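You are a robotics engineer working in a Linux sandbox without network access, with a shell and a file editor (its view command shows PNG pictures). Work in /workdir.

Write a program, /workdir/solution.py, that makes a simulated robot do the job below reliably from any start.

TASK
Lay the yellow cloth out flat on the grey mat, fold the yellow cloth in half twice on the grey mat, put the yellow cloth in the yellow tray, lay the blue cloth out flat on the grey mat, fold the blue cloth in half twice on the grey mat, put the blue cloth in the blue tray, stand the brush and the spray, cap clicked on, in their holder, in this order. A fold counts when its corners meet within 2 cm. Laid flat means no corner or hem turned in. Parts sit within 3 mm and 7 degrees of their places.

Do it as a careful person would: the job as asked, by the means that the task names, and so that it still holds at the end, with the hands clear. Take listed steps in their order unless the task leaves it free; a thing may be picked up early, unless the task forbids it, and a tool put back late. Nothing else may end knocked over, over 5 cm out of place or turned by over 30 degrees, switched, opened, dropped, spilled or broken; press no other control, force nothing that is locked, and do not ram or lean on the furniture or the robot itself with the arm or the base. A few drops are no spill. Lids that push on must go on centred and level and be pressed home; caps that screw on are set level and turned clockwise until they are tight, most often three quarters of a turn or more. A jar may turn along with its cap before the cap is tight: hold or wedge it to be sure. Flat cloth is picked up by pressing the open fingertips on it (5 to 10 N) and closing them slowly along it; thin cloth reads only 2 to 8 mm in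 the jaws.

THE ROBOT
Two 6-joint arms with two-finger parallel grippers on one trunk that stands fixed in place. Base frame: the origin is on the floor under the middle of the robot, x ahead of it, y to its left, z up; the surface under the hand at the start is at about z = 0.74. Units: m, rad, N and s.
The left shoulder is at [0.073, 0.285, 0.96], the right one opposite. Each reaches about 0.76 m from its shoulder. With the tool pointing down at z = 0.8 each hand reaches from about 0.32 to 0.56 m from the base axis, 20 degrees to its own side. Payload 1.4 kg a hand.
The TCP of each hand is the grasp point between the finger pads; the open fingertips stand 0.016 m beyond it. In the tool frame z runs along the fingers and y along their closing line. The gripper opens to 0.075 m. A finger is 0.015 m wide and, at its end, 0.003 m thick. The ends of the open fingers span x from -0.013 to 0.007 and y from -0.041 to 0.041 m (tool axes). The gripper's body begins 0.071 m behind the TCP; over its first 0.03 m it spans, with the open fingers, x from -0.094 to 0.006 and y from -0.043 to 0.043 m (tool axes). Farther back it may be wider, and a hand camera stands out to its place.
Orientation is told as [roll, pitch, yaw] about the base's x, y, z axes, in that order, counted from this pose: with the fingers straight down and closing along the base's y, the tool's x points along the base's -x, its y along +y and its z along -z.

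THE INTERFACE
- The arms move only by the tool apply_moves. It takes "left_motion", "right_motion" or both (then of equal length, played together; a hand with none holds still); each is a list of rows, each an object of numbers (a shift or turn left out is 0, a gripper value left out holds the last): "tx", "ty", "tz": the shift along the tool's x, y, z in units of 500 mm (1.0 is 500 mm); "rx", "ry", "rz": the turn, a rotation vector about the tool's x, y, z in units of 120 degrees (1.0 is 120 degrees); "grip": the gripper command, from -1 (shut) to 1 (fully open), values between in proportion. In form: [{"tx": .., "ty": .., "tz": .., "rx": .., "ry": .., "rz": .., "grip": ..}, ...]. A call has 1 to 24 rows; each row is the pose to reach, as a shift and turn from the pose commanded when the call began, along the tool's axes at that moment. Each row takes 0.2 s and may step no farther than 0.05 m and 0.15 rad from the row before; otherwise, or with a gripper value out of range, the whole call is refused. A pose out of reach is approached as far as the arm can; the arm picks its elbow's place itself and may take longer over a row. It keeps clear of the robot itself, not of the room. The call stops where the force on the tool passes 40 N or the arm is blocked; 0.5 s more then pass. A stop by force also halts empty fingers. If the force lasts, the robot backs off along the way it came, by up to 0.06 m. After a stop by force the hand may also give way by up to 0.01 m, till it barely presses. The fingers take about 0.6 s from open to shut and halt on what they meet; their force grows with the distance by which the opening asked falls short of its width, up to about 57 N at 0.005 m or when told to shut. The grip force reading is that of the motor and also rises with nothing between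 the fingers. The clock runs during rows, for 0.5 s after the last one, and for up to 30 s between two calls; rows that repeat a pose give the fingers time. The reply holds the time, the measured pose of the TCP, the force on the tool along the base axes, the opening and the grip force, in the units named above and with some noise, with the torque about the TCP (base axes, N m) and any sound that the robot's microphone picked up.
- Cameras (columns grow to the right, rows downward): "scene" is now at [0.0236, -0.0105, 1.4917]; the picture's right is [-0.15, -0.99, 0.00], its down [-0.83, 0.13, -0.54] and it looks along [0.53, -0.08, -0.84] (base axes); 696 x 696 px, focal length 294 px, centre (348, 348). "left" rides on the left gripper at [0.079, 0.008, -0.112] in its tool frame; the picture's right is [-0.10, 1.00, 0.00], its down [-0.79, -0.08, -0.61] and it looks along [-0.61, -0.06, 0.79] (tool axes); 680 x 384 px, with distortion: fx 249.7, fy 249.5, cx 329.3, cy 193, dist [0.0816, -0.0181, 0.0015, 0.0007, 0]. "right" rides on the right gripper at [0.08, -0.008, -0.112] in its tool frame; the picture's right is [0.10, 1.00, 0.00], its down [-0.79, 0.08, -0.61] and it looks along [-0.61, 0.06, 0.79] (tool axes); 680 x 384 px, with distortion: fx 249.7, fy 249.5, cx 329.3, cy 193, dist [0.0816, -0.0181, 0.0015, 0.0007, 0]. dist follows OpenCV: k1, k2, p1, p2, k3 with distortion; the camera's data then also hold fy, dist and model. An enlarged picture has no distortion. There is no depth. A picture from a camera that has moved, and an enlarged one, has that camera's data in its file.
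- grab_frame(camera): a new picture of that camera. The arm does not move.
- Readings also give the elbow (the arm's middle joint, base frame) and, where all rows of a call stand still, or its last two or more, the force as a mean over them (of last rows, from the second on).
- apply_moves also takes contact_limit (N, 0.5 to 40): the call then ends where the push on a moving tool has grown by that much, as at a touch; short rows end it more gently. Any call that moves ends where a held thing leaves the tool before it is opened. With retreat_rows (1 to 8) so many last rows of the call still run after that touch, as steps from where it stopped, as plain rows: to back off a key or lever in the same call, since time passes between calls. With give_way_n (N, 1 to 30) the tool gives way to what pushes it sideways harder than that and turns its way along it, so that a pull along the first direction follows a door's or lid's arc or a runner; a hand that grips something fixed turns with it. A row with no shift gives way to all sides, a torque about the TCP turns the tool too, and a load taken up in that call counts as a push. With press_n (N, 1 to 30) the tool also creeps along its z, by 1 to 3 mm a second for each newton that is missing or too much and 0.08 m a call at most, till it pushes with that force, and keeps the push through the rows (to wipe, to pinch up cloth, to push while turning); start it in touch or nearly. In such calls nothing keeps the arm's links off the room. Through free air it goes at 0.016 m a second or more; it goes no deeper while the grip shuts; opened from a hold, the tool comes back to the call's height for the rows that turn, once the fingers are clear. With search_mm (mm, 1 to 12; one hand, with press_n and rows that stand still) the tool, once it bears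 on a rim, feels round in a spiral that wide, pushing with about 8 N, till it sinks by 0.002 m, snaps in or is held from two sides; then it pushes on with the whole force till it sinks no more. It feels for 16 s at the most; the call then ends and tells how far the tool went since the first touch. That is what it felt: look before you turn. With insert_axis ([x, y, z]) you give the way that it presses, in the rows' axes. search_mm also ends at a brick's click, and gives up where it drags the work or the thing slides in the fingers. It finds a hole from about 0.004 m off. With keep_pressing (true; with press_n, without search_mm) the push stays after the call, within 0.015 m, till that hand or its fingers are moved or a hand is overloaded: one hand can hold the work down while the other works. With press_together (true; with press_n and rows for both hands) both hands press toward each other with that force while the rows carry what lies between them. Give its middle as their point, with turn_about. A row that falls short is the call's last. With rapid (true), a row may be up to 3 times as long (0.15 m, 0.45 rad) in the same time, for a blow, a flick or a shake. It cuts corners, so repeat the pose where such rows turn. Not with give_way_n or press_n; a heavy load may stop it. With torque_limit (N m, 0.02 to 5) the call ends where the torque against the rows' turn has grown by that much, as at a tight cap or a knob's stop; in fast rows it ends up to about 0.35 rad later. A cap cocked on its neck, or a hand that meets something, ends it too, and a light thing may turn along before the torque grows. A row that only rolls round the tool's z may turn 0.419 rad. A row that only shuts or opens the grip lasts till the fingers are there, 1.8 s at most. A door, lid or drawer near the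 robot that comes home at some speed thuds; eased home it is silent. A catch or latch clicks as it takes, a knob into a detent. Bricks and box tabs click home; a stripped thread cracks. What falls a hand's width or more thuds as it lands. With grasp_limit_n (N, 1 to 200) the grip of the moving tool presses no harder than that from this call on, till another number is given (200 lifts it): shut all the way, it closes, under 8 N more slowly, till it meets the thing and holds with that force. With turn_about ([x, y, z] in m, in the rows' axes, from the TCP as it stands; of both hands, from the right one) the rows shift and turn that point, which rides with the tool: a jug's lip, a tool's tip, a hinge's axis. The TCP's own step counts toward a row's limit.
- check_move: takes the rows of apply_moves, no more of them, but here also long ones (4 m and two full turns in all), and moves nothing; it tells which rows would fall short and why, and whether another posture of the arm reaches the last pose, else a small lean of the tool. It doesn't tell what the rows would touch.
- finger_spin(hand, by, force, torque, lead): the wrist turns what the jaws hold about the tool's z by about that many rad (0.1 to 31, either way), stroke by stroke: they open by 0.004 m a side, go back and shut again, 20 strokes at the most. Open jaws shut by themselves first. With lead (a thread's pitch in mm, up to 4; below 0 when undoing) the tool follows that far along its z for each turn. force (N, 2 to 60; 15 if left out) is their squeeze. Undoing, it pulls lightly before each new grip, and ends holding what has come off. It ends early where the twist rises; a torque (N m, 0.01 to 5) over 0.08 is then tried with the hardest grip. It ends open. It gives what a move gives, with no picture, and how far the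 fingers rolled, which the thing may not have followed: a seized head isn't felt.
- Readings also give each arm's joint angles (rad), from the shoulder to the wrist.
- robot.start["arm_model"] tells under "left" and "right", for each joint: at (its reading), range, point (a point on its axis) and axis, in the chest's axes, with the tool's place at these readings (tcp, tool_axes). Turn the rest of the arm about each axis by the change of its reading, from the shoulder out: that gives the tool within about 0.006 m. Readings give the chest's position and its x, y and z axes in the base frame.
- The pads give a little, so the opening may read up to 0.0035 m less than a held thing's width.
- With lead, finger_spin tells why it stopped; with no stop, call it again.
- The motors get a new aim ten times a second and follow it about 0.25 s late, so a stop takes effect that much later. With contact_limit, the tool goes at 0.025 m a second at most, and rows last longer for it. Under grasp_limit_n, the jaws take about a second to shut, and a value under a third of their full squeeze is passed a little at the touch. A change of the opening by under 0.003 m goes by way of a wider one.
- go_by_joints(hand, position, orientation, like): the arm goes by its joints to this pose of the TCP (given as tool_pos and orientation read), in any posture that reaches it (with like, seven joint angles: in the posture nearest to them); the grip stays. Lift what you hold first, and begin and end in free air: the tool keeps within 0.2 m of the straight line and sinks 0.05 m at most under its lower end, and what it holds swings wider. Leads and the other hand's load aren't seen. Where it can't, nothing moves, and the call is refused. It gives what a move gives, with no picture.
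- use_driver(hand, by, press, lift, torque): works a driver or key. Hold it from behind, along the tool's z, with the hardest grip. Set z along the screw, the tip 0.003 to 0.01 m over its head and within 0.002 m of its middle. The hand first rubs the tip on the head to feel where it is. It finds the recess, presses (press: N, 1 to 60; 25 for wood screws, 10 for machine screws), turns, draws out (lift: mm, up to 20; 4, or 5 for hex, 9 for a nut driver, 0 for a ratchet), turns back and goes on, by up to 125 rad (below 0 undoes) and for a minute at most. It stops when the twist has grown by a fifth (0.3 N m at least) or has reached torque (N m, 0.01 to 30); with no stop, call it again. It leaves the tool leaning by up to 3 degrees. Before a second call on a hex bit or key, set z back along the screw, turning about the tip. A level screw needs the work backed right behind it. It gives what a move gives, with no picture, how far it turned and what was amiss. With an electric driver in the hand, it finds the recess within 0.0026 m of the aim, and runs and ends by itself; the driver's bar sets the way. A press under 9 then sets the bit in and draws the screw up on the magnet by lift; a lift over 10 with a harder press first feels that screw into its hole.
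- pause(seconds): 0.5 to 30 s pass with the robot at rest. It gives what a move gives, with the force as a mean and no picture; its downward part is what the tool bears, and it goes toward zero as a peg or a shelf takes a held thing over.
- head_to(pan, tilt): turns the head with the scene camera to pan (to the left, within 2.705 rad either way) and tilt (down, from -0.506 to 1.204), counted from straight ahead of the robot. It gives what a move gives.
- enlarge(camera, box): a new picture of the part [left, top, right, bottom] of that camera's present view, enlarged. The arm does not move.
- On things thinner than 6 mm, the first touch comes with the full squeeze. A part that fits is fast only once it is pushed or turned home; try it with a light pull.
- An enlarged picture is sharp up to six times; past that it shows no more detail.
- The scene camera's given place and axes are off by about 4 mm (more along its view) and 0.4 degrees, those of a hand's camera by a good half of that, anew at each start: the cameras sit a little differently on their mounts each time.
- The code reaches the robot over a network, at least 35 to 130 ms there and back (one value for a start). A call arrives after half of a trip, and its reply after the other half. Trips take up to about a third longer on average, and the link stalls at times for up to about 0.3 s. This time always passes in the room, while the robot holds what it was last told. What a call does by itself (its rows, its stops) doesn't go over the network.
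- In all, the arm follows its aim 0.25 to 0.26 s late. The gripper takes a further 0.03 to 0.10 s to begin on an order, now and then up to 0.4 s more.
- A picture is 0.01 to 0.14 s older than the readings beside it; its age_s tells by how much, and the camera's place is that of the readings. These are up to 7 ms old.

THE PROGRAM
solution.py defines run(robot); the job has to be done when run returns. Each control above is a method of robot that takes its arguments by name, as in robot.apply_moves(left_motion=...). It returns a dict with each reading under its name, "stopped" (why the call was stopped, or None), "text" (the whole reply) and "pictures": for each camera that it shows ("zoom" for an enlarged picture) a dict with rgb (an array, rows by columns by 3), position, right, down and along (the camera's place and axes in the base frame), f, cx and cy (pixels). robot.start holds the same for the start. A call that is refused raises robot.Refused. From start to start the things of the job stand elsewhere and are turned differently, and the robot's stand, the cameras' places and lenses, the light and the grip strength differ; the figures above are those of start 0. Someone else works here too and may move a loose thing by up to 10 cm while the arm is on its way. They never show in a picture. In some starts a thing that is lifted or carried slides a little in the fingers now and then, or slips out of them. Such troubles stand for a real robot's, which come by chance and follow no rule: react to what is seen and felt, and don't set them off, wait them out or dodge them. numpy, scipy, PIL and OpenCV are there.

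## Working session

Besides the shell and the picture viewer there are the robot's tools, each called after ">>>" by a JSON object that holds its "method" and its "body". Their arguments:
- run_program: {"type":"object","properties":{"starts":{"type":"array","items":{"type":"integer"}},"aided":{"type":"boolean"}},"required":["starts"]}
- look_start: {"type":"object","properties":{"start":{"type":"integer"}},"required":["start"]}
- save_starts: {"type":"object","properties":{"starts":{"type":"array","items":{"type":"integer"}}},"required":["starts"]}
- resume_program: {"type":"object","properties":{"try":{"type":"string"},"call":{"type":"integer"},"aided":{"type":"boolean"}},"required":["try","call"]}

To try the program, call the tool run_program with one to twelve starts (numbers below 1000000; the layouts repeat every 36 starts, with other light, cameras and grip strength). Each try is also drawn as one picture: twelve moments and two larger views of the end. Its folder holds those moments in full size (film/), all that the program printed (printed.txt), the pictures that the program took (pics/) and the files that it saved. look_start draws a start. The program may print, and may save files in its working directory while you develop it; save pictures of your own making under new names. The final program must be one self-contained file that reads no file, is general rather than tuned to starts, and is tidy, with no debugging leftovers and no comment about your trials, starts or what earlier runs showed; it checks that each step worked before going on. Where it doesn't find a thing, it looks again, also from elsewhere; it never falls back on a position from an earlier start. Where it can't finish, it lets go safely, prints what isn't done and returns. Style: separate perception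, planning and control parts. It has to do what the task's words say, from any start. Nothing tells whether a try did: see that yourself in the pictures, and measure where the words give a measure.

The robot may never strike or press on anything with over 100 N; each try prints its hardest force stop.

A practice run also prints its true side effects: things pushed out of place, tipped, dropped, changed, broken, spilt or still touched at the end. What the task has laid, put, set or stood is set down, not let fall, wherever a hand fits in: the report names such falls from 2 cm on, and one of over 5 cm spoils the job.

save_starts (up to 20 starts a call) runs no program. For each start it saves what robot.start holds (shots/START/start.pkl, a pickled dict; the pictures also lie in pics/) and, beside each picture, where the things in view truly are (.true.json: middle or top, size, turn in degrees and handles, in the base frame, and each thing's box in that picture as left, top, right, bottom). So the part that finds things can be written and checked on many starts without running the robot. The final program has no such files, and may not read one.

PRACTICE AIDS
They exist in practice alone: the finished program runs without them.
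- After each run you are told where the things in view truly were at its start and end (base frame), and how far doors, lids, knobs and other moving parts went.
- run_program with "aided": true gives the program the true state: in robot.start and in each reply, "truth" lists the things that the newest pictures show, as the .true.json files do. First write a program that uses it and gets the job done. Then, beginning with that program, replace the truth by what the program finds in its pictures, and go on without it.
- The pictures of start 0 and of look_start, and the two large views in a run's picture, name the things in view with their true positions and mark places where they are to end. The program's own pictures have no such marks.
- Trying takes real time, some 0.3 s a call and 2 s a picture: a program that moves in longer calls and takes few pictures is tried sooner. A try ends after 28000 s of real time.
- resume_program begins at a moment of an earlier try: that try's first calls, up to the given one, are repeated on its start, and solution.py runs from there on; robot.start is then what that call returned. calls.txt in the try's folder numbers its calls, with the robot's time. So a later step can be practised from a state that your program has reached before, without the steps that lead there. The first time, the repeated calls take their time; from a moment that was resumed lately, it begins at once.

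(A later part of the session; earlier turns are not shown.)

```bash
cd /workdir && for n in 5 35 18 32 16 11 28 2 13 27 31; do echo "=== $n"; grep -E "^SEEN|FORCED|DONE|DISTURBED" runs/049_start$n/log.txt | sed -E 's/ real=[0-9]+//; s/SEEN //; s/\[#[0-9]+ //' | cut -c1-170; done
```

```text
=== 5
blue heap d003 A=180 len [93, 122, 179, 192] cgap [11, 8, 3, 22] hgap 19 tips [0.0, 0.0, 0.0, 0.0] over 217 t=45.2]
blue unhook d005 A=121 len [80, 138, 108, 129] cgap [12, 12, 5, 16] hgap 11 tips [0.0, 0.0, 0.7, 0.0] over 151 t=64.7]
blue drag d007 A=284 len [127, 262, 146, 206] cgap [3, 7, 27, 22] hgap 16 tips [0.8, 0.1, 0.0, 0.0] over -19 t=83.1]
blue span d009 A=232 len [141, 349, 141, 349] cgap [112, 15, 29, 93] hgap 70 tips [0.0, 0.0, 0.0, 0.0] over 9 t=110.5]
blue unhook d011 A=175 len [128, 213, 128, 213] cgap [28, 35, 13, 26] hgap 57 tips [0.0, 0.0, 0.0, 0.0] over -48 t=135.0]
blue span d013 A=211 len [180, 267, 180, 267] cgap [0, 114, 88, 3] hgap 80 tips [0.0, 0.0, 0.0, 0.6] over -32 t=165.9]
blue hang d015 A=257 len [196, 231, 196, 231] cgap [2, 12, 5, 126] hgap 95 tips [1.0, 0.8, 0.5, 0.0] over -46 t=199.0]
blue drag d017 A=211 len [152, 233, 152, 233] cgap [36, 30, 98, 4] hgap 69 tips [0.0, 0.0, 0.0, 0.6] over -30 t=225.0]
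blue hang d019 A=223 len [246, 173, 246, 173] cgap [99, 61, 17, 14] hgap 79 tips [0.0, 0.0, 0.0, 0.5] over -29 t=256.1]
blue span d021 A=236 len [308, 170, 308, 170] cgap [121, 88, 3, 6] hgap 84 tips [0.0, 0.0, 0.3, 0.1] over 7 t=292.7]
blue unhook d023 A=163 len [157, 73, 142, 155] cgap [23, 1, 0, 10] hgap 20 tips [0.0, 0.2, 0.0, 0.4] over -51 t=313.1]
blue span d025 A=260 len [222, 211, 222, 211] cgap [100, 29, 2, 24] hgap 93 tips [0.0, 0.0, 0.0, 0.0] over -47 t=338.0]
=== 35
blue heap d003 A=203 len [139, 124, 207, 151] cgap [14, 14, 10, 8] hgap 27 tips [0.0, 0.0, 0.0, 0.0] over 218 t=45.9]
blue unhook d005 A=133 len [119, 177, 189, 37] cgap [3, 4, 58, 2] hgap 36 tips [0.5, 1.0, 0.0, 0.0] over 132 t=69.0]
blue drag d007 A=289 len [206, 233, 206, 233] cgap [19, 34, 105, 17] hgap 78 tips [0.0, 0.0, 0.0, 0.0] over -35 t=89.0]
blue hang d009 A=307 len [211, 245, 211, 245] cgap [4, 33, 123, 38] hgap 93 tips [1.0, 0.0, 0.0, 0.0] over -31 t=121.2]
blue hang d011 A=462 len [250, 186, 229, 219] cgap [25, 2, 15, 44] hgap 31 tips [0.0, 0.6, 0.0, 0.0] over -4 t=154.0]
blue hang d013 A=554 len [259, 224, 227, 255] cgap [9, 6, 1, 51] hgap 34 tips [0.5, 0.9, 0.0, 0.0] over -31 t=200.7]
blue hang d015 A=596 len [254, 228, 249, 255] cgap [21, 10, 4, 2] hgap 11 tips [0.0, 0.4, 0.1, 0.9] over -37 t=236.0]
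blue stretch d017 A=624 len [251, 254, 250, 248] cgap [20, 5, 4, 1] hgap 10 tips [0.0, 0.8, 0.8, 0.9] over -29 t=251.7]
blue corner_wipe d019 A=623 len [247, 254, 252, 248] cgap [13, 5, 4, 1] hgap 3 tips [0.2, 0.9, 0.8, 0.9] over -30 t=267.5]
FORCED flat
blue fold1 d021 A=328 len [124, 252, 136, 254] cgap [4, 1, 4, 4] hgap 4 tips [0.8, 0.9, 0.6, 1.0] over -3 t=297.6]
blue fold2 d027 A=195 len [154, 144, 135, 142] cgap [4, 29, 4, 12] hgap 24 tips [0.6, 0.0, 0.8, 0.8] over -46 t=332.0]
=== 18
yellow heap d041 A=309 len [158, 239, 126, 211] cgap [31, 26, 5, 17] hgap 33 tips [0.0, 0.0, 0.9, 0.0] over 196 t=170.2]
yellow drag d043 A=569 len [267, 247, 206, 259] cgap [2, 25, 21, 6] hgap 14 tips [1.0, 0.0, 0.0, 1.0] over 5 t=190.1]
yellow hang d045 A=593 len [258, 259, 252, 212] cgap [7, 2, 13, 0] hgap 9 tips [0.9, 1.0, 0.1, 1.0] over -23 t=218.5]
yellow stretch d047 A=600 len [256, 252, 255, 221] cgap [9, 1, 12, 1] hgap 9 tips [0.9, 1.0, 0.1, 1.0] over -10 t=236.9]
yellow hang d049 A=630 len [257, 260, 255, 237] cgap [3, 2, 12, 1] hgap 3 tips [1.0, 1.0, 0.1, 0.9] over -28 t=267.4]
yellow stretch d051 A=645 len [255, 253, 253, 257] cgap [2, 2, 12, 2] hgap 3 tips [1.0, 1.0, 0.1, 1.0] over -19 t=285.4]
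yellow corner_wipe d053 A=643 len [256, 251, 252, 257] cgap [3, 2, 8, 2] hgap 2 tips [1.0, 1.0, 0.3, 0.9] over -19 t=298.7]
yellow fold1 d055 A=333 len [259, 129, 256, 131] cgap [1, 3, 4, 5] hgap 3 tips [1.0, 1.0, 0.9, 0.6] over -11 t=333.2]
yellow fold2 d061 A=174 len [131, 136, 126, 138] cgap [5, 2, 2, 14] hgap 6 tips [0.7, 0.7, 0.9, 0.0] over -56 t=363.6]
yellow hang d063 A=368 len [175, 248, 158, 218] cgap [15, 13, 4, 14] hgap 18 tips [0.0, 1.0, 1.0, 0.0] over -21 t=397.7]
yellow hang d065 A=555 len [235, 213, 255, 245] cgap [5, 16, 6, 6] hgap 9 tips [1.0, 0.0, 0.2, 0.9] over -39 t=430.7]
yellow stretch d067 A=602 len [241, 249, 252, 243] cgap [4, 11, 6, 5] hgap 11 tips [1.0, 0.3, 0.3, 1.0] over -39 t=447.7]
FORCED flat
yellow fold1 d069 A=330 len [263, 129, 256, 127] cgap [6, 8, 1, 4] hgap 4 tips [0.4, 0.9, 1.0, 0.4] over -21 t=476.0]
yellow fold2 d075 A=222 len [237, 103, 126, 210] cgap [62, 2, 4, 12] hgap 22 tips [0.0, 0.0, 0.9, 0.0] over -9 t=506.2]
=== 32
blue heap d037 A=171 len [219, 126, 183, 64] cgap [7, 29, 14, 1] hgap 18 tips [0.0, 0.0, 0.1, 0.2] over 236 t=138.3]
blue drag d039 A=359 len [169, 256, 187, 173] cgap [2, 26, 24, 5] hgap 19 tips [0.9, 0.0, 0.0, 0.1] over -37 t=159.6]
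blue hang d041 A=403 len [178, 200, 251, 194] cgap [2, 5, 7, 8] hgap 14 tips [0.0, 0.3, 0.7, 0.9] over 12 t=195.5]
blue unhook d043 A=184 len [168, 180, 168, 180] cgap [53, 2, 16, 59] hgap 67 tips [0.0, 0.6, 0.0, 0.0] over -41 t=214.7]
blue span d045 A=227 len [167, 180, 214, 72] cgap [1, 2, 20, 5] hgap 16 tips [0.1, 0.9, 0.0, 0.0] over -67 t=247.0]
blue hang d047 A=247 len [215, 191, 215, 191] cgap [102, 48, 2, 3] hgap 74 tips [0.0, 0.0, 1.0, 0.5] over -55 t=282.2]
blue drag d049 A=217 len [214, 143, 271, 69] cgap [2, 23, 26, 10] hgap 17 tips [0.0, 0.0, 0.0, 0.6] over -23 t=322.4]
blue span d051 A=260 len [170, 249, 170, 249] cgap [23, 8, 81, 47] hgap 61 tips [0.0, 0.8, 0.0, 0.0] over -24 t=350.5]
blue hang d053 A=541 len [206, 243, 238, 238] cgap [6, 6, 3, 3] hgap 13 tips [0.0, 0.6, 1.0, 0.7] over -34 t=382.0]
blue stretch d055 A=552 len [235, 208, 253, 250] cgap [15, 2, 6, 3] hgap 14 tips [0.0, 0.0, 0.8, 1.0] over 5 t=399.7]
blue stretch d057 A=551 len [229, 211, 255, 253] cgap [17, 0, 4, 4] hgap 14 tips [0.0, 0.9, 1.0, 1.0] over 50 t=417.8]
blue hang d059 A=563 len [246, 238, 247, 224] cgap [15, 13, 4, 1] hgap 4 tips [0.0, 0.2, 1.0, 0.6] over -6 t=452.4]
blue stretch d061 A=606 len [245, 246, 250, 250] cgap [21, 12, 2, 3] hgap 5 tips [0.0, 0.2, 1.0, 0.5] over -1 t=471.1]
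FORCED flat
blue fold1 d063 A=317 len [131, 254, 122, 256] cgap [7, 11, 9, 11] hgap 5 tips [0.9, 0.0, 0.1, 0.1] over -24 t=501.7]
blue fold2 d069 A=168 len [137, 118, 126, 143] cgap [6, 3, 2, 11] hgap 7 tips [0.5, 1.0, 0.6, 0.4] over -67 t=533.0]
=== 16
yellow heap d037 A=291 len [171, 218, 158, 171] cgap [33, 24, 30, 8] hgap 22 tips [0.0, 0.0, 0.0, 0.0] over 228 t=135.6]
yellow drag d039 A=304 len [177, 222, 156, 176] cgap [34, 23, 27, 12] hgap 22 tips [0.0, 0.0, 0.0, 0.0] over 228 t=157.8]
yellow drag d041 A=564 len [270, 225, 219, 257] cgap [11, 25, 16, 20] hgap 17 tips [0.8, 0.0, 0.0, 0.0] over 0 t=178.6]
yellow stretch d043 A=601 len [261, 232, 244, 255] cgap [10, 16, 7, 18] hgap 9 tips [0.8, 0.0, 1.0, 0.0] over 34 t=200.9]
yellow shift d045 A=626 len [259, 243, 246, 258] cgap [3, 11, 0, 18] hgap 4 tips [1.0, 0.7, 0.9, 0.0] over 13 t=219.9]
yellow hang d047 A=644 len [257, 250, 253, 258] cgap [0, 10, 3, 16] hgap 3 tips [1.0, 0.6, 0.8, 0.0] over -37 t=255.1]
yellow corner_wipe d049 A=640 len [257, 251, 251, 255] cgap [0, 11, 2, 15] hgap 3 tips [1.0, 0.6, 0.8, 0.0] over -37 t=269.1]
yellow turn d051 A=483 len [192, 256, 186, 254] cgap [2, 0, 8, 1] hgap 4 tips [0.8, 0.9, 0.0, 0.9] over -23 t=297.3]
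yellow corner_wipe d053 A=482 len [192, 254, 186, 254] cgap [2, 0, 2, 1] hgap 4 tips [0.8, 0.9, 1.0, 0.9] over -23 t=312.1]
yellow hang d055 A=630 len [252, 253, 253, 255] cgap [15, 12, 1, 4] hgap 7 tips [0.5, 0.7, 0.7, 1.0] over -24 t=346.9]
yellow hang d057 A=628 len [240, 256, 257, 256] cgap [10, 8, 0, 5] hgap 13 tips [0.0, 0.8, 0.7, 1.0] over -11 t=381.6]
yellow stretch d059 A=638 len [254, 256, 252, 252] cgap [10, 8, 0, 2] hgap 5 tips [0.2, 0.8, 0.7, 1.0] over -11 t=399.4]
yellow corner_wipe d061 A=639 len [255, 257, 251, 252] cgap [6, 8, 0, 1] hgap 4 tips [0.9, 0.8, 0.7, 1.0] over -11 t=415.4]
yellow fold1 d063 A=330 len [267, 126, 259, 127] cgap [21, 9, 1, 2] hgap 14 tips [0.0, 0.0, 0.5, 0.3] over -16 t=448.4]
yellow hang d065 A=323 len [112, 187, 199, 264] cgap [10, 6, 19, 20] hgap 13 tips [0.9, 0.0, 0.0, 0.0] over -43 t=487.9]
=== 11
blue heap d041 A=183 len [222, 89, 158, 123] cgap [8, 14, 4, 9] hgap 19 tips [0.0, 0.0, 0.3, 0.0] over 212 t=149.3]
blue drag d043 A=431 len [228, 178, 187, 274] cgap [17, 14, 4, 31] hgap 17 tips [0.0, 0.3, 0.0, 0.0] over -7 t=196.4]
blue hang d045 A=630 len [237, 253, 259, 258] cgap [9, 2, 5, 2] hgap 4 tips [0.4, 0.9, 0.9, 1.0] over -10 t=233.3]
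blue fold1 d047 A=320 len [126, 260, 126, 253] cgap [1, 7, 6, 5] hgap 4 tips [1.0, 0.4, 0.5, 0.4] over -19 t=263.1]
blue fold2 d053 A=172 len [129, 127, 142, 131] cgap [4, 5, 0, 9] hgap 7 tips [0.4, 0.6, 0.9, 0.8] over -67 t=292.4]
blue stowed d056 A=168 len [124, 119, 145, 139] cgap [9, 1, 5, 14] hgap 9 tips [0.4, 0.9, 0.4, 0.0] over 180 t=319.1]
DONE blue t=319.1]
yellow heap d059 A=282 len [201, 157, 187, 152] cgap [19, 25, 28, 23] hgap 41 tips [0.0, 0.0, 0.0, 0.0] over 236 t=319.1]
yellow drag d061 A=614 len [257, 247, 244, 251] cgap [1, 18, 1, 17] hgap 6 tips [1.0, 0.0, 0.7, 0.0] over 22 t=348.1]
yellow hang d063 A=632 len [255, 253, 252, 247] cgap [1, 4, 1, 7] hgap 3 tips [1.0, 1.0, 0.8, 0.3] over -31 t=379.6]
yellow fold1 d065 A=332 len [253, 131, 259, 129] cgap [2, 4, 0, 3] hgap 4 tips [0.9, 0.8, 0.8, 0.8] over -13 t=414.2]
yellow fold2 d071 A=176 len [148, 143, 119, 128] cgap [13, 5, 7, 0] hgap 8 tips [0.5, 0.6, 0.8, 0.5] over -63 t=444.5]
yellow span d073 A=202 len [156, 215, 156, 215] cgap [73, 54, 41, 5] hgap 67 tips [0.0, 0.0, 0.0, 0.5] over -63 t=476.1]
yellow drag d075 A=213 len [164, 196, 42, 263] cgap [15, 11, 7, 2] hgap 19 tips [0.0, 0.0, 0.0, 0.0] over 28 t=499.6]
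=== 28
yellow heap d059 A=302 len [178, 242, 126, 188] cgap [26, 32, 18, 14] hgap 26 tips [0.0, 0.0, 0.0, 0.3] over 232 t=184.1]
yellow heap d061 A=395 len [239, 241, 122, 223] cgap [25, 25, 3, 10] hgap 19 tips [0.0, 0.0, 1.0, 0.0] over 224 t=223.9]
yellow drag d063 A=621 len [250, 245, 250, 255] cgap [6, 16, 0, 5] hgap 5 tips [0.6, 0.0, 0.9, 0.7] over 16 t=244.3]
yellow hang d065 A=556 len [250, 215, 255, 223] cgap [3, 4, 13, 1] hgap 29 tips [0.9, 0.0, 0.3, 0.9] over -35 t=280.3]
yellow hang d067 A=576 len [251, 212, 255, 247] cgap [4, 5, 6, 2] hgap 6 tips [0.8, 0.8, 0.3, 1.0] over 20 t=313.4]
yellow stretch d069 A=611 len [250, 243, 250, 250] cgap [3, 7, 4, 3] hgap 4 tips [0.9, 0.8, 0.9, 1.0] over 21 t=330.5]
yellow hang d071 A=563 len [249, 219, 255, 226] cgap [4, 2, 2, 0] hgap 14 tips [1.0, 0.0, 0.9, 1.0] over -33 t=361.5]
yellow stretch d073 A=578 len [250, 238, 250, 224] cgap [0, 6, 1, 1] hgap 1 tips [1.0, 0.6, 0.9, 0.9] over -31 t=379.3]
yellow stretch d075 A=586 len [248, 233, 250, 237] cgap [2, 5, 1, 1] hgap 2 tips [1.0, 0.6, 0.9, 1.0] over -17 t=397.9]
yellow hang d077 A=574 len [251, 225, 253, 228] cgap [3, 5, 2, 1] hgap 5 tips [1.0, 0.6, 1.0, 1.0] over -27 t=429.4]
yellow stretch d079 A=572 len [252, 233, 251, 220] cgap [3, 6, 1, 4] hgap 4 tips [1.0, 0.7, 1.0, 0.9] over -12 t=446.0]
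yellow hang d081 A=505 len [246, 169, 256, 230] cgap [3, 11, 2, 3] hgap 9 tips [1.0, 0.0, 1.0, 1.0] over -34 t=475.5]
yellow hang d083 A=553 len [255, 202, 255, 232] cgap [0, 3, 2, 2] hgap 7 tips [1.0, 1.0, 0.4, 1.0] over -25 t=508.6]
=== 2
yellow heap d053 A=266 len [157, 241, 150, 152] cgap [20, 22, 35, 7] hgap 19 tips [0.0, 0.0, 0.0, 0.0] over 171 t=201.8]
yellow drag d055 A=592 len [258, 244, 230, 251] cgap [2, 22, 10, 3] hgap 9 tips [1.0, 0.0, 0.9, 1.0] over 31 t=223.7]
yellow hang d057 A=619 len [255, 259, 254, 232] cgap [3, 2, 11, 0] hgap 5 tips [0.9, 1.0, 0.3, 0.9] over -35 t=258.6]
yellow stretch d059 A=641 len [257, 254, 250, 254] cgap [4, 1, 10, 1] hgap 3 tips [1.0, 1.0, 0.3, 1.0] over -32 t=276.8]
yellow fold1 d061 A=320 len [270, 129, 247, 123] cgap [8, 16, 4, 8] hgap 11 tips [0.3, 0.0, 0.3, 0.0] over -27 t=318.5]
yellow drag d063 A=292 len [145, 308, 151, 161] cgap [3, 36, 21, 10] hgap 19 tips [0.0, 0.0, 0.0, 0.4] over -22 t=344.4]
yellow span d065 A=416 len [252, 113, 279, 222] cgap [1, 4, 1, 24] hgap 14 tips [1.0, 0.9, 0.0, 0.0] over 9 t=382.8]
yellow hang d067 A=625 len [256, 248, 246, 256] cgap [1, 4, 3, 23] hgap 5 tips [1.0, 0.9, 0.7, 0.0] over -23 t=414.3]
FORCED flat
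yellow fold1 d069 A=319 len [254, 123, 257, 128] cgap [2, 7, 2, 7] hgap 5 tips [0.7, 0.8, 0.9, 0.4] over -26 t=449.9]
yellow fold2 d075 A=195 len [146, 120, 161, 152] cgap [15, 2, 9, 23] hgap 19 tips [1.0, 1.0, 0.0, 0.0] over 7 t=486.7]
=== 13
yellow heap d051 A=248 len [160, 208, 128, 160] cgap [30, 27, 21, 11] hgap 26 tips [0.0, 0.0, 0.0, 0.0] over 205 t=227.0]
yellow drag d053 A=596 len [263, 242, 231, 252] cgap [1, 21, 10, 17] hgap 12 tips [1.0, 0.0, 0.9, 0.0] over 6 t=248.0]
yellow hang d055 A=593 len [256, 260, 254, 217] cgap [5, 20, 2, 17] hgap 8 tips [0.8, 0.0, 1.0, 0.0] over -25 t=280.3]
yellow stretch d057 A=631 len [255, 250, 251, 254] cgap [0, 12, 1, 16] hgap 5 tips [1.0, 0.4, 1.0, 0.0] over -6 t=299.9]
yellow corner_wipe d059 A=629 len [255, 250, 251, 253] cgap [1, 12, 1, 16] hgap 6 tips [1.0, 0.4, 1.0, 0.0] over -6 t=314.0]
yellow turn d061 A=522 len [255, 187, 251, 228] cgap [16, 1, 3, 2] hgap 6 tips [0.0, 1.0, 0.6, 1.0] over 5 t=340.1]
yellow corner_wipe d063 A=520 len [249, 187, 251, 231] cgap [13, 1, 3, 2] hgap 6 tips [0.0, 1.0, 0.7, 1.0] over 5 t=356.9]
yellow hang d065 A=641 len [253, 254, 252, 257] cgap [1, 9, 0, 7] hgap 5 tips [1.0, 1.0, 1.0, 0.1] over -27 t=388.6]
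yellow corner_wipe d067 A=639 len [253, 254, 253, 253] cgap [1, 9, 1, 7] hgap 5 tips [1.0, 1.0, 1.0, 0.1] over -29 t=400.5]
yellow fold1 d069 A=322 len [251, 128, 260, 126] cgap [3, 3, 4, 7] hgap 5 tips [0.5, 0.9, 0.3, 0.4] over -26 t=433.1]
yellow fold2 d075 A=182 len [128, 160, 130, 134] cgap [5, 15, 3, 9] hgap 13 tips [0.2, 0.9, 1.0, 0.2] over -48 t=464.3]
yellow span d077 A=176 len [179, 135, 112, 128] cgap [20, 19, 1, 2] hgap 16 tips [0.0, 0.0, 0.9, 0.7] over -32 t=493.4]
=== 27
yellow heap d120 A=278 len [143, 218, 146, 192] cgap [21, 24, 12, 22] hgap 23 tips [0.0, 0.0, 0.0, 0.0] over 152 t=283.0]
yellow drag d122 A=625 len [254, 249, 248, 252] cgap [1, 17, 3, 5] hgap 7 tips [1.0, 0.0, 0.9, 0.9] over 7 t=304.0]
yellow hang d124 A=606 len [255, 258, 254, 223] cgap [8, 2, 11, 1] hgap 12 tips [0.0, 1.0, 0.1, 0.9] over -33 t=336.8]
yellow stretch d126 A=636 len [251, 255, 254, 250] cgap [2, 1, 12, 1] hgap 4 tips [0.9, 1.0, 0.1, 0.9] over -33 t=357.4]
yellow turn d128 A=552 len [224, 250, 217, 256] cgap [27, 1, 1, 1] hgap 15 tips [0.0, 0.9, 0.8, 1.0] over -27 t=386.6]
yellow corner_pull d130 A=537 len [214, 250, 218, 250] cgap [21, 4, 2, 1] hgap 7 tips [0.0, 1.0, 0.9, 1.0] over -21 t=402.4]
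yellow corner_wipe d132 A=539 len [214, 251, 219, 249] cgap [14, 3, 2, 1] hgap 3 tips [0.0, 0.9, 0.9, 1.0] over -21 t=417.7]
yellow hang d134 A=628 len [252, 256, 248, 251] cgap [16, 3, 1, 0] hgap 15 tips [0.0, 0.4, 0.9, 1.0] over -22 t=450.7]
FORCED flat
yellow fold1 d136 A=331 len [260, 132, 258, 125] cgap [3, 6, 11, 3] hgap 9 tips [0.5, 0.9, 0.2, 0.3] over -11 t=483.7]
=== 31
yellow heap d052 A=331 len [189, 250, 133, 199] cgap [24, 27, 22, 13] hgap 24 tips [0.0, 0.0, 0.0, 0.0] over 199 t=191.8]
yellow drag d054 A=553 len [268, 248, 194, 256] cgap [2, 29, 18, 20] hgap 17 tips [1.0, 0.0, 0.0, 0.0] over -4 t=210.6]
yellow stretch d056 A=614 len [254, 240, 245, 258] cgap [2, 14, 1, 21] hgap 6 tips [1.0, 0.1, 0.9, 0.0] over 25 t=233.3]
yellow shift d058 A=627 len [254, 244, 248, 262] cgap [2, 14, 1, 19] hgap 4 tips [1.0, 0.0, 0.9, 0.0] over -5 t=251.8]
yellow corner_wipe d060 A=623 len [255, 245, 247, 258] cgap [2, 15, 1, 17] hgap 4 tips [1.0, 0.0, 0.9, 0.0] over -5 t=263.2]
yellow turn d062 A=482 len [197, 245, 213, 229] cgap [4, 4, 2, 17] hgap 7 tips [1.0, 0.5, 1.0, 0.0] over -22 t=295.0]
yellow corner_wipe d064 A=481 len [199, 246, 211, 227] cgap [4, 6, 2, 14] hgap 7 tips [1.0, 0.5, 0.9, 0.0] over -21 t=306.4]
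yellow hang d066 A=593 len [239, 250, 260, 226] cgap [5, 2, 12, 2] hgap 15 tips [0.1, 1.0, 0.8, 1.0] over -33 t=337.2]
yellow stretch d068 A=586 len [233, 250, 257, 233] cgap [3, 1, 12, 5] hgap 10 tips [0.0, 1.0, 0.8, 1.0] over -31 t=358.1]
yellow stretch d070 A=602 len [227, 250, 260, 252] cgap [12, 1, 12, 5] hgap 13 tips [0.1, 1.0, 0.8, 1.0] over -31 t=376.7]
yellow hang d072 A=630 len [254, 248, 256, 248] cgap [18, 1, 11, 2] hgap 4 tips [0.0, 1.0, 0.3, 1.0] over -10 t=410.5]
FORCED flat
yellow fold1 d074 A=328 len [257, 123, 255, 134] cgap [3, 5, 3, 4] hgap 4 tips [1.0, 0.2, 0.7, 0.8] over -8 t=445.6]
yellow fold2 d080 A=181 len [126, 153, 130, 137] cgap [6, 2, 16, 6] hgap 12 tips [0.2, 1.0, 0.3, 0.6] over -53 t=477.3]
yellow span d082 A=151 len [123, 125, 143, 127] cgap [9, 6, 11, 33] hgap 23 tips [0.0, 0.8, 0.0, 0.0] over -45 t=508.5]
```

```bash
cd /workdir && cat dev/f2.py; cat src/70_clothhands.py
```

```text
import sys,glob,re
for run in sys.argv[2:]:
  for f in sorted(glob.glob(f'runs/{run}_start*/log.txt')):
    L=open(f).read().split('\n'); on=False
    for l in L:
        if l.startswith(' '+sys.argv[1]+' '): on=True; out=[f.split('/')[1].replace('start',''), 'lean '+' '.join(re.findall(r'\], (-?[\d.]+)\)',l))]; n=0
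        elif on:
            wg=' '.join(f'{w}/{g}' for w,g in re.findall(r'w=([\d.]+) g=(\d+)',l))
            if l.startswith(' landed'): out.append('z '+' '.join(re.findall(r'z=(-?[\d.]+)',l))+' F '+' '.join(x.split()[-1].strip('.') for x in re.findall(r'F=\[([^\]]*)\]',l)))
            if l.startswith(' closed'): out.append('C '+wg)
            if l.startswith(' flaps'): out.append(re.search(r'\[[^\]]*\]',l).group(0).replace('.','').replace('  ',' '))
            if l.startswith(' carried') and n<2: out.append('L '+wg); n+=1
            if l.startswith('SEEN'): on=False; print(' | '.join(out), '=>', ' '.join(l.split()[4:]).split(' tips')[0].replace(',',''))


# ----------------------------------------------------------------------------
# Control: pinching, carrying and smoothing cloth
# ----------------------------------------------------------------------------

class ClothHands(Hands):
    """Carries out the plans for a cloth. Each ends with the hands parked, and tells whether the cloth was handled."""

    EMPTY = 0.0005  # the most that jaws read which have shut on nothing
    SMOOTHING, TOP_LAYER, ALL_LAYERS = 4.0, 7.0, 23.0  # how hard the fingertips press
    SHUT, OPEN = np.linspace(1, 0, 10)[1:], np.linspace(0, 1, 9)[1:]
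    SWEEP, TOP = 0.014, 0.02
    SQUEEZE = 50.0

    def __init__(self, motion, cameras, room, colour, undisturbed):
        super().__init__(motion, cameras, room)
        self.colour, self.undisturbed = colour, undisturbed

    def reach(self, pinches, share=1.0):
        """Whether the hands have got above these pinches, so far open, with the cloth still lying as it was seen."""
        return self.approach({hand: pinch.pose(0.04, share * pinch.opening) for hand, pinch in pinches.items()},
                             {hand: share * pinch.opening for hand, pinch in pinches.items()}) and self.undisturbed()

    def land(self, poses, force):
        above = {hand: pose.moved(0.008 * UP) for hand, pose in poses.items()}
        self.motion.move(by_hand([above]), speed=0.15)
        self.motion.settle(above, reach=0.002, turn=0.008, tries=2)
        leads = self.motion.press(poses, force)
        DBG(' landed', force, STATE(self.motion, poses), 'miss', [((self.motion.pose(h).tip - p.tip)[:2] * 1e3).round(1).tolist() for h, p in poses.items()])
        return leads

    def pressed_pose(self, hand, pose, lead):
        return self.motion.arms[hand].reading_for(pose).led(lead)

    def stroke(self, pinches, leads, floor, shares):
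        """Take the pressed jaws through these shares of their opening. The hand trembles, so that the rows keep their pace."""
        step, rows = shares[1] - shares[0], {hand: [] for hand in pinches}
        for (hand, pinch), (k, share) in itertools.product(pinches.items(), enumerate(shares)):
            pose = self.pressed_pose(hand, pinch.pose(floor, pinch.opening * np.clip(share + step / 2, 0, 1)), leads[hand])
            shift = 0.001 * (k % 2) * along(pinch.yaw) - np.sign(step) * min(0.007, 0.0035 * (k + 1)) * pinch.drift
            rows[hand].append((pose.moved(np.r_[shift, 0.0]), pinch.opening * share))
        self.motion.play(rows, persist=True, grasp_limit_n=FREE_GRIP)

    def squeeze(self, hands):
        """Tighten jaws that have halted on a loose pleat."""
        loose = [hand for hand in hands if self.motion.squeeze(hand) < 0.7 * self.SQUEEZE and self.motion.width(hand) > self.EMPTY]
        if loose:
            self.motion.grip(dict.fromkeys(loose, 0.0), grasp_limit_n=self.SQUEEZE)
            DBG(' squeezed', STATE(self.motion, hands))

    def pinch(self, pinches, force=TOP_LAYER, floor=0.001, is_good=lambda hand: True):
        """Whether each hand has got hold of the cloth. One that has not smooths it out again, and tries harder."""
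        if not self.reach(pinches):
            return False
        missed, leads = pinches, {}
        for more in (0.0, 4.0, 8.0):
            leads.update(self.land({hand: pinch.pose(floor) for hand, pinch in missed.items()}, force + more))
            SNAP(self, missed, 'landed')
            self.stroke(missed, leads, floor, self.SHUT)
            DBG(' closed', STATE(self.motion, missed))
            self.squeeze(missed)
            SNAP(self, missed, 'closed')
            missed = {hand: pinch for hand, pinch in missed.items() if self.motion.width(hand) < self.EMPTY or not is_good(hand)}
            if not missed:
                return True
            self.stroke(missed if more < 8.0 else pinches, leads, floor, self.OPEN)
        return False

    def has_all_layers(self, hand, pinch):
        """Whether the cloth has been drawn in from both sides of the hand, with no layer left lying."""
        view = self.cameras.whole(hand)
        flaps = flap_lengths(view, self.colour, self.motion.pose(hand).tip[:2], pinch.yaw)
        DBG(' flaps', hand, (flaps * 1e3).round(), self.motion.pose(hand).tip[:2].round(4).tolist(), round(pinch.yaw, 3))
        SAVE('flaps', view)
        return flaps.sum() < CLOTH_SIDE - 0.012

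    def carry(self, way, speed):
        self.motion.move(by_hand(way), speed=speed, persist=True)
        DBG(' carried', STATE(self.motion, way[0]))

    def gap(self):
        return norm(self.motion.pose("left").tip - self.motion.pose("right").tip)

    def let_go(self, poses, opening):
        self.motion.settle(poses, reach=0.004, turn=0.05, tries=1)
        SNAP(self, poses, 'down')
        self.motion.grip(dict.fromkeys(poses, opening))

    def spread(self, pinches, onward):
        """Set the held hem down, sweeping back so that it points outward, and open the jaws along the table."""
        motion, ahead, back = self.motion, np.r_[onward, 0.0], self.SWEEP + 0.009
        down = {hand: pinch.pose(0.001, 0.0).moved(-back * ahead) for hand, pinch in pinches.items()}
        top = {hand: pose.moved(self.TOP * UP + self.SWEEP * ahead) for hand, pose in down.items()}
        self.carry([{hand: pose.moved(0.006 * UP) for hand, pose in top.items()}], 0.12)
        motion.settle(top, reach=0.003, turn=0.015, tries=2)
        SNAP(self, pinches, 'top')
        low = {hand: pose.moved(0.004 * UP) for hand, pose in down.items()}
        motion.move({hand: [pose.moved(-0.006 * ahead)] for hand, pose in low.items()}, speed=0.05, persist=True,
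                    leads={hand: Pose(motion.lead(hand).p * UP, motion.lead(hand).R) for hand in pinches})
        motion.settle(low, reach=0.005, turn=0.012, tries=1)
        leads = {hand: Pose(lead.p + ahead * (0.005 - lead.p @ ahead), lead.R)
                 for hand, lead in motion.press(down, self.SMOOTHING).items()}
        DBG(' pressed', STATE(motion, pinches))
        SNAP(self, pinches, 'pressed')
        motion.play({hand: [(self.pressed_pose(hand, pinch.pose(0.001, pinch.opening * np.clip((k - 1) / 8, 0, 1)), leads[hand])
                             .moved(-back * ahead * max(0.0, 1 - (k + 1) / 4)), pinch.opening * np.clip((k - 2) / 8, 0, 1))
                            for k in range(11)] for hand, pinch in pinches.items()}, persist=True)
        DBG(' spread', STATE(motion, pinches), [round(1e3 * (p.pose(0.001).tip - motion.pose(h).tip) @ ahead) for h, p in pinches.items()])
        SNAP(self, pinches, 'spread')

    def hang(self, plan):
        held = self.pinch(plan.pinches)
        if held:
            self.carry(plan.way, 0.18)
            gap = min(plan.gap + 0.004, self.gap() - 0.002)
            DBG(' gap', round(gap, 3), round(plan.gap, 3))
            AIR(self)
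            way, pinches = plan_laying(self.room, plan, gap) or plan_laying(self.room, plan, plan.gap)
            self.carry(way, 0.16)
            if pinches:
                self.spread(pinches, plan.onward)
            else:
                self.let_go(way[-1], 0.025)
        self.park(plan.pinches, 0.05)
        return held

    def span(self, plan):
        held = self.pinch(plan.pinches)
        if held:
            self.carry(plan.way, 0.18)
            for gap in np.arange(plan.gap + 0.025, 0.34, 0.025):
                way = plain_way_down(self.room, plan, gap)
                if way:
                    self.carry(way[:1], 0.15)
                if not way or self.gap() < gap - 0.012:
                    break
            DBG(' gap', round(self.gap(), 3), round(plan.gap, 3))
            AIR(self)
            way = next(filter(None, (plain_way_down(self.room, plan, gap) for gap in np.linspace(self.gap(), plan.gap, 3))))
            self.carry(way, 0.16)
            self.let_go(way[-1], 0.025)
        self.park(plan.pinches, 0.05)
        return held

    def wipe(self, pinches):
        """Set the shut fingertips on the cloth and open them along it."""
        reached = self.reach(pinches, 0.0)
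        if reached:
            leads = self.land({hand: pinch.pose(0.001, 0.0) for hand, pinch in pinches.items()}, self.SMOOTHING)
            SNAP(self, pinches, 'unwiped')
            self.stroke(pinches, leads, 0.001, self.OPEN)
            DBG(' wiped', STATE(self.motion, pinches), [p.place.round(3) for p in pinches.values()])
            SNAP(self, pinches, 'wiped')
        self.park(pinches, 0.05)
        return reached

    def drag(self, plan, speed=0.15, floor=0.001):
        held = self.pinch(plan.pinches, floor=floor)
        if held:
            self.carry(plan.way, speed)
            self.let_go(plan.way[-1], 0.025)
        self.park(plan.pinches, 0.05)
        return held

    def fold(self, plan, doubled):
        force, floor = (self.ALL_LAYERS, 0.002) if doubled else (self.TOP_LAYER, 0.001)
        held = self.pinch(plan.pinches, force, floor, lambda hand: not doubled or self.has_all_layers(hand, plan.pinches[hand]))
        if held:
            *down, clear, beyond = plan.way
            self.carry(down, 0.11)
            self.let_go(down[-1], 0.018)
            self.carry([clear], 0.06)
            self.motion.settle(clear, reach=0.003, turn=0.05, tries=1)
            self.carry([beyond], 0.06)
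            SNAP(self, plan.pinches, 'free')
        self.park(plan.pinches, 0.05)
        return held

    def slide(self, plan):
        motion, reached = self.motion, self.reach(plan.pinches)
        if reached:
            poses = {hand: pinch.pose(0.001) for hand, pinch in plan.pinches.items()}
            self.land(poses, self.SMOOTHING)
            rows, count = {}, 4 + int(max(map(norm, plan.shifts.values())) / 0.008)
            for hand, pose in poses.items():
                arm, shift, start = motion.arms[hand], np.r_[plan.shifts[hand], 0.0], motion.command[hand]
                end = arm.overcoming(arm.reading_for(pose), arm.reading_for(pose.moved(shift)))
                end = end.led(arm.give(pose, self.SMOOTHING * (0.8 * unit(shift) - 1.5 * UP))) if shift.any() else start
                rows[hand] = [(start.towards(end, min(1.0, (k + 1) / count)), 0.0) for k in range(count + 1)]
            motion.play(rows, persist=True)
            DBG(' slid', STATE(motion, poses), [((motion.pose(h).tip - p.tip)[:2] * 1e3).round().tolist() for h, p in poses.items()], [(d * 1e3).round().tolist() for d in plan.shifts.values()])
            motion.move({hand: [motion.pose(hand).moved(0.012 * UP)] for hand in poses}, speed=0.1, persist=True)
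        self.park(plan.pinches, 0.04)
        return reached
```

```bash
cd /workdir && python3 dev/f2.py fold2 049
```

```text
049_11 | lean 0.6 0.6 | z -5.7 -3.1 F 28 26 | C 2.7/54 2.4/48 | [105 89] | [105 103] | L 2.7/54 2.3/48 | L 17.7/0 18.1/0 => A=172 len [129 127 142 131] cgap [4 5 0 9] hgap 7
049_11 | lean 0.6 0.6 | z -1.9 -2.4 F 23 23 | C 6.4/10 4.9/9 | [107 101] | [101 99] | L 1.8/54 1.9/54 | L 18.1/0 17.7/0 => A=176 len [148 143 119 128] cgap [13 5 7 0] hgap 8
049_13 | lean 0.4 0.7 | z -2.4 -8.3 F 26 25 | C 2.2/54 2.4/21 | [109 109] | [87 89] | L 2.1/54 2.0/19 | L 18.3/0 18.1/0 => A=182 len [128 160 130 134] cgap [5 15 3 9] hgap 13
049_18 | lean 0.6 0.6 | z -0.6 -3.2 F 26 24 | C 3.1/9 4.4/12 | [107 99] | [103 101] | L 1.4/50 4.1/12 | L 17.5/0 18.6/0 => A=174 len [131 136 126 138] cgap [5 2 2 14] hgap 6
049_18 | lean 0.6 0.6 | z -1.1 -4.7 F 23 26 | C 4.2/8 9.0/35 | [109 107] | [115 99] | L 1.4/50 2.2/50 | L 17.8/0 17.7/0 => A=222 len [237 103 126 210] cgap [62 2 4 12] hgap 22
049_2 | lean 0.6 0.6 | z -2.8 -9.0 F 25 28 | C 1.8/51 8.5/55 | [121 111] | [107 129] | L 1.8/51 7.7/55 | L 18.0/0 17.8/0 => A=195 len [146 120 161 152] cgap [15 2 9 23] hgap 19
049_21 | lean 0.6 0.6 | z -0.6 -7.6 F 22 29 | C 4.3/15 4.3/16 | [111 107] | [83 87] | L 2.0/53 2.2/51 | L 17.9/0 18.3/0 => A=172 len [148 122 127 136] cgap [10 5 2 14] hgap 10
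049_31 | lean 0.6 0.6 | z -2.4 -11.4 F 22 28 | C 4.2/9 7.8/22 | [119 93] | [81 87] | L 2.2/55 2.3/55 | L 17.9/0 17.1/0 => A=181 len [126 153 130 137] cgap [6 2 16 6] hgap 12
049_32 | lean 0.6 0.6 | z -4.6 -2.3 F 30 21 | C 4.3/8 3.4/19 | [105 89] | [111 109] | L 2.4/55 1.9/60 | L 17.4/0 17.5/0 => A=168 len [137 118 126 143] cgap [6 3 2 11] hgap 7
049_35 | lean 0.5 0.6 | z -4.7 -5.0 F 27 25 | C 2.3/53 7.6/25 | [109 91] | [ 93 103] | L 2.3/55 6.1/17 | L 18.2/0 18.2/0 => A=195 len [154 144 135 142] cgap [4 29 4 12] hgap 24
```

```bash
cd /workdir && ls runs/049_start18 | head -120 | tr '\n' ' '; cat dev/raw.py; cat dev/mo.py; grep -n "def SEEN" -A25 dev/dbg.py; grep -n "def SNAP" -A16 dev/dbg.py
```

```text
cal.pk calls.txt d001_items.pk d002_sight_brush.jpg d003_sight_brush.pk d004_sight_brush.jpg d005_sight_brush.pk d006_held_brush.jpg d007_held_brush.pk d008_holder.pk d009_held_brush.jpg d010_held_brush.pk d011_items.pk d012_items.pk d013_sight_cap.jpg d014_sight_cap.pk d015_sight_cap.jpg d016_sight_cap.pk d017_items.pk d018_sight_cap.jpg d019_sight_cap.pk d020_sight_cap.jpg d021_sight_cap.pk d022_items.pk d023_sight_spray.jpg d024_sight_spray.pk d025_sight_spray.jpg d026_sight_spray.pk d027_items.pk d028_items.pk d029_sight_spray.jpg d030_sight_spray.pk d031_sight_spray.jpg d032_sight_spray.pk d033_held_spray.jpg d034_held_spray.pk d035_holder.pk d036_held_spray.jpg d037_held_spray.pk d038_items.pk d039_items.pk d040_heap.pk d041_heap.jpg d042_drag.pk d043_drag.jpg d044_hang.pk d045_hang.jpg d046_stretch.pk d047_stretch.jpg d048_hang.pk d049_hang.jpg d050_stretch.pk d051_stretch.jpg d052_corner_wipe.pk d053_corner_wipe.jpg d054_fold1.pk d055_fold1.jpg d056_snap_closed.jpg d057_flaps.pk d058_flaps.pk d059_snap_down.jpg d060_fold2.pk d061_fold2.jpg d062_hang.pk d063_hang.jpg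 d064_hang.pk d065_hang.jpg d066_stretch.pk d067_stretch.jpg d068_fold1.pk d069_fold1.jpg d070_snap_closed.jpg d071_flaps.pk d072_flaps.pk d073_snap_down.jpg d074_fold2.pk d075_fold2.jpg film film.png log.txt pics printed.txt solution.py texts.txt import sys,glob,pickle,cv2,numpy as np
sys.path.insert(0,'/workdir/dev')
from S import *
ims=[]
for f in sys.argv[2:]:
    v=LOAD(f); im=v.rgb; im=cv2.resize(im,(380,380),interpolation=cv2.INTER_AREA); im=np.clip(im.astype(np.float32)**0.8*3.3,0,255).astype(np.uint8)
    cv2.putText(im,f.split('runs/')[-1].replace('start','')[:-3],(2,14),0,0.5,(255,0,255),1); ims.append(im)
c=int(sys.argv[1]); ims+=[ims[0]*0]*(-len(ims)%c)
cv2.imwrite('/tmp/a.png',np.vstack([np.hstack(ims[k:k+c]) for k in range(0,len(ims),c)])[...,::-1])
"""mo.py cols width files... -> /tmp/a.png (rows as high as their highest picture)"""
import sys
from PIL import Image,ImageDraw
cols,w=int(sys.argv[1]),int(sys.argv[2]); ims=[]
for f in sys.argv[3:]:
    i=Image.open(f).convert('RGB'); i=i.resize((w,int(i.size[1]*w/i.size[0])),Image.LANCZOS); p=f.split('/'); ImageDraw.Draw(i).text((2,1),p[-2].replace('start','')+' '+p[-1][1:-4],fill=(255,80,255)); ims.append(i)
rows=[ims[k:k+cols] for k in range(0,len(ims),cols)]; H=[max(i.size[1] for i in r) for r in rows]
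W=Image.new('RGB',(w*min(cols,len(ims)),sum(H)))
for r,row in enumerate(rows):
    for c,i in enumerate(row): W.paste(i,(c*w,sum(H[:r])))
W.save('/tmp/a.png')
68:def SEEN(job, name):
69-    cl, q = job.cloth, job.quad
70-    if cl is None: DBG('SEEN', name, None); return
71-    SAVE(name, cl.view); SAVE(name, DRAW(cl, q.corners))
72-    tips = [round(max((c.square for c in cl.corners if norm(c.place - k) < 0.016), default=0.0), 1) for k in q.corners]
73-    DBG('SEEN', job.colour, name, f'd{_N[0]:03d} A={cl.area*1e4:.0f} len', (q.lengths * 1e3).round().astype(int).tolist(), 'cgap', (q.corner_gaps * 1e3).round().astype(int).tolist(), 'hgap', int(q.hem_gaps.max() * 1e3), 'tips', tips, 'over', round(overhang(job.room.mat, cl.outline) * 1e3), NOW(job.hands.motion))
74-def RESUMED(robot):
75-    """Motion, cameras and room at a resumed moment, with the start's calibration cached."""
76-    no = int(_os.getcwd().split('start')[-1].split('_')[0]); m = Motion(robot); c = Cameras(m); f = f'/workdir/cal/{no}.pk'
77-    if m.reply['time_s'] > 1:
78-        for h in HANDS: m.adrift[h] = True; m.resume_command(h)
79-    if _os.path.exists(f) and m.reply['time_s'] > 1:
80-        d = _pk.load(open(f, 'rb')); c.head = d['head']; c.correction = Pose(*d['corr']); mat = Square(*d['mat'])
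81-        for h in HANDS: m.arms[h].errors = d[h]
82-        m.move({h: [parking_pose(h)] for h in HANDS})
83-        m.call('head_to', pan=c.head[0], tilt=c.head[1]); c.whole('scene')
84-    else:
85-        mat = set_up(m, c); d = dict(head=c.head, corr=(c.correction.p, c.correction.R), mat=(mat.middle, mat.yaw), **{h: m.arms[h].errors for h in HANDS})
86-        _pk.dump(d, open('cal.pk', 'wb'))
87-    DBG(_os.getcwd(), mat, NOW(m))
88-    return m, c, Room(m.arms, mat)
89-def FILM(hands, label, hs=HANDS, box=(170, 0, 510, 192)):
90-    ims = []
91-    for h in hs:
92-        im = cv2.resize(hands.cameras.enlarged(h, box).rgb, (510, 288), interpolation=cv2.INTER_AREA); im = np.clip(im.astype(np.float32) ** 0.8 * 3.3, 0, 255).astype(np.uint8)[::-1, ::-1].copy()
93-        cv2.putText(im, f'{h[0]} {label} z={(hands.motion.pose(h).tip[2]-TABLE)*1e3:.0f} w={hands.motion.width(h)*1e3:.1f}', (3, 280), 0, 0.6, (255, 0, 255), 2); ims.append(im)
59:def SNAP(hands, hs, label):
60-    if label not in PHOTOS['keep']: return
61-    ims = []
62-    for h in hs:
63-        im = cv2.resize(hands.cameras.enlarged(h, [235, 75, 435, 188]).rgb, (400, 226), interpolation=cv2.INTER_AREA); im = np.clip(im.astype(np.float32) ** 0.8 * 3.3, 0, 255).astype(np.uint8)
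64-        cv2.putText(im, f'{h[0]} {label} w={hands.motion.width(h)*1e3:.1f}', (3, 216), 0, 0.55, (255, 0, 255), 2); ims.append(im)
65-    SAVE('snap_' + label, np.vstack(ims))
66-def AIR(hands):
67-    if PHOTOS['air']: SAVE('air', hands.cameras.scene([hands.motion.pose(h).tip[:2] for h in HANDS], 0.05, 0.10).rgb)
68-def SEEN(job, name):
69-    cl, q = job.cloth, job.quad
70-    if cl is None: DBG('SEEN', name, None); return
71-    SAVE(name, cl.view); SAVE(name, DRAW(cl, q.corners))
72-    tips = [round(max((c.square for c in cl.corners if norm(c.place - k) < 0.016), default=0.0), 1) for k in q.corners]
73-    DBG('SEEN', job.colour, name, f'd{_N[0]:03d} A={cl.area*1e4:.0f} len', (q.lengths * 1e3).round().astype(int).tolist(), 'cgap', (q.corner_gaps * 1e3).round().astype(int).tolist(), 'hgap', int(q.hem_gaps.max() * 1e3), 'tips', tips, 'over', round(overhang(job.room.mat, cl.outline) * 1e3), NOW(job.hands.motion))
74-def RESUMED(robot):
75-    """Motion, cameras and room at a resumed moment, with the start's calibration cached."""
```

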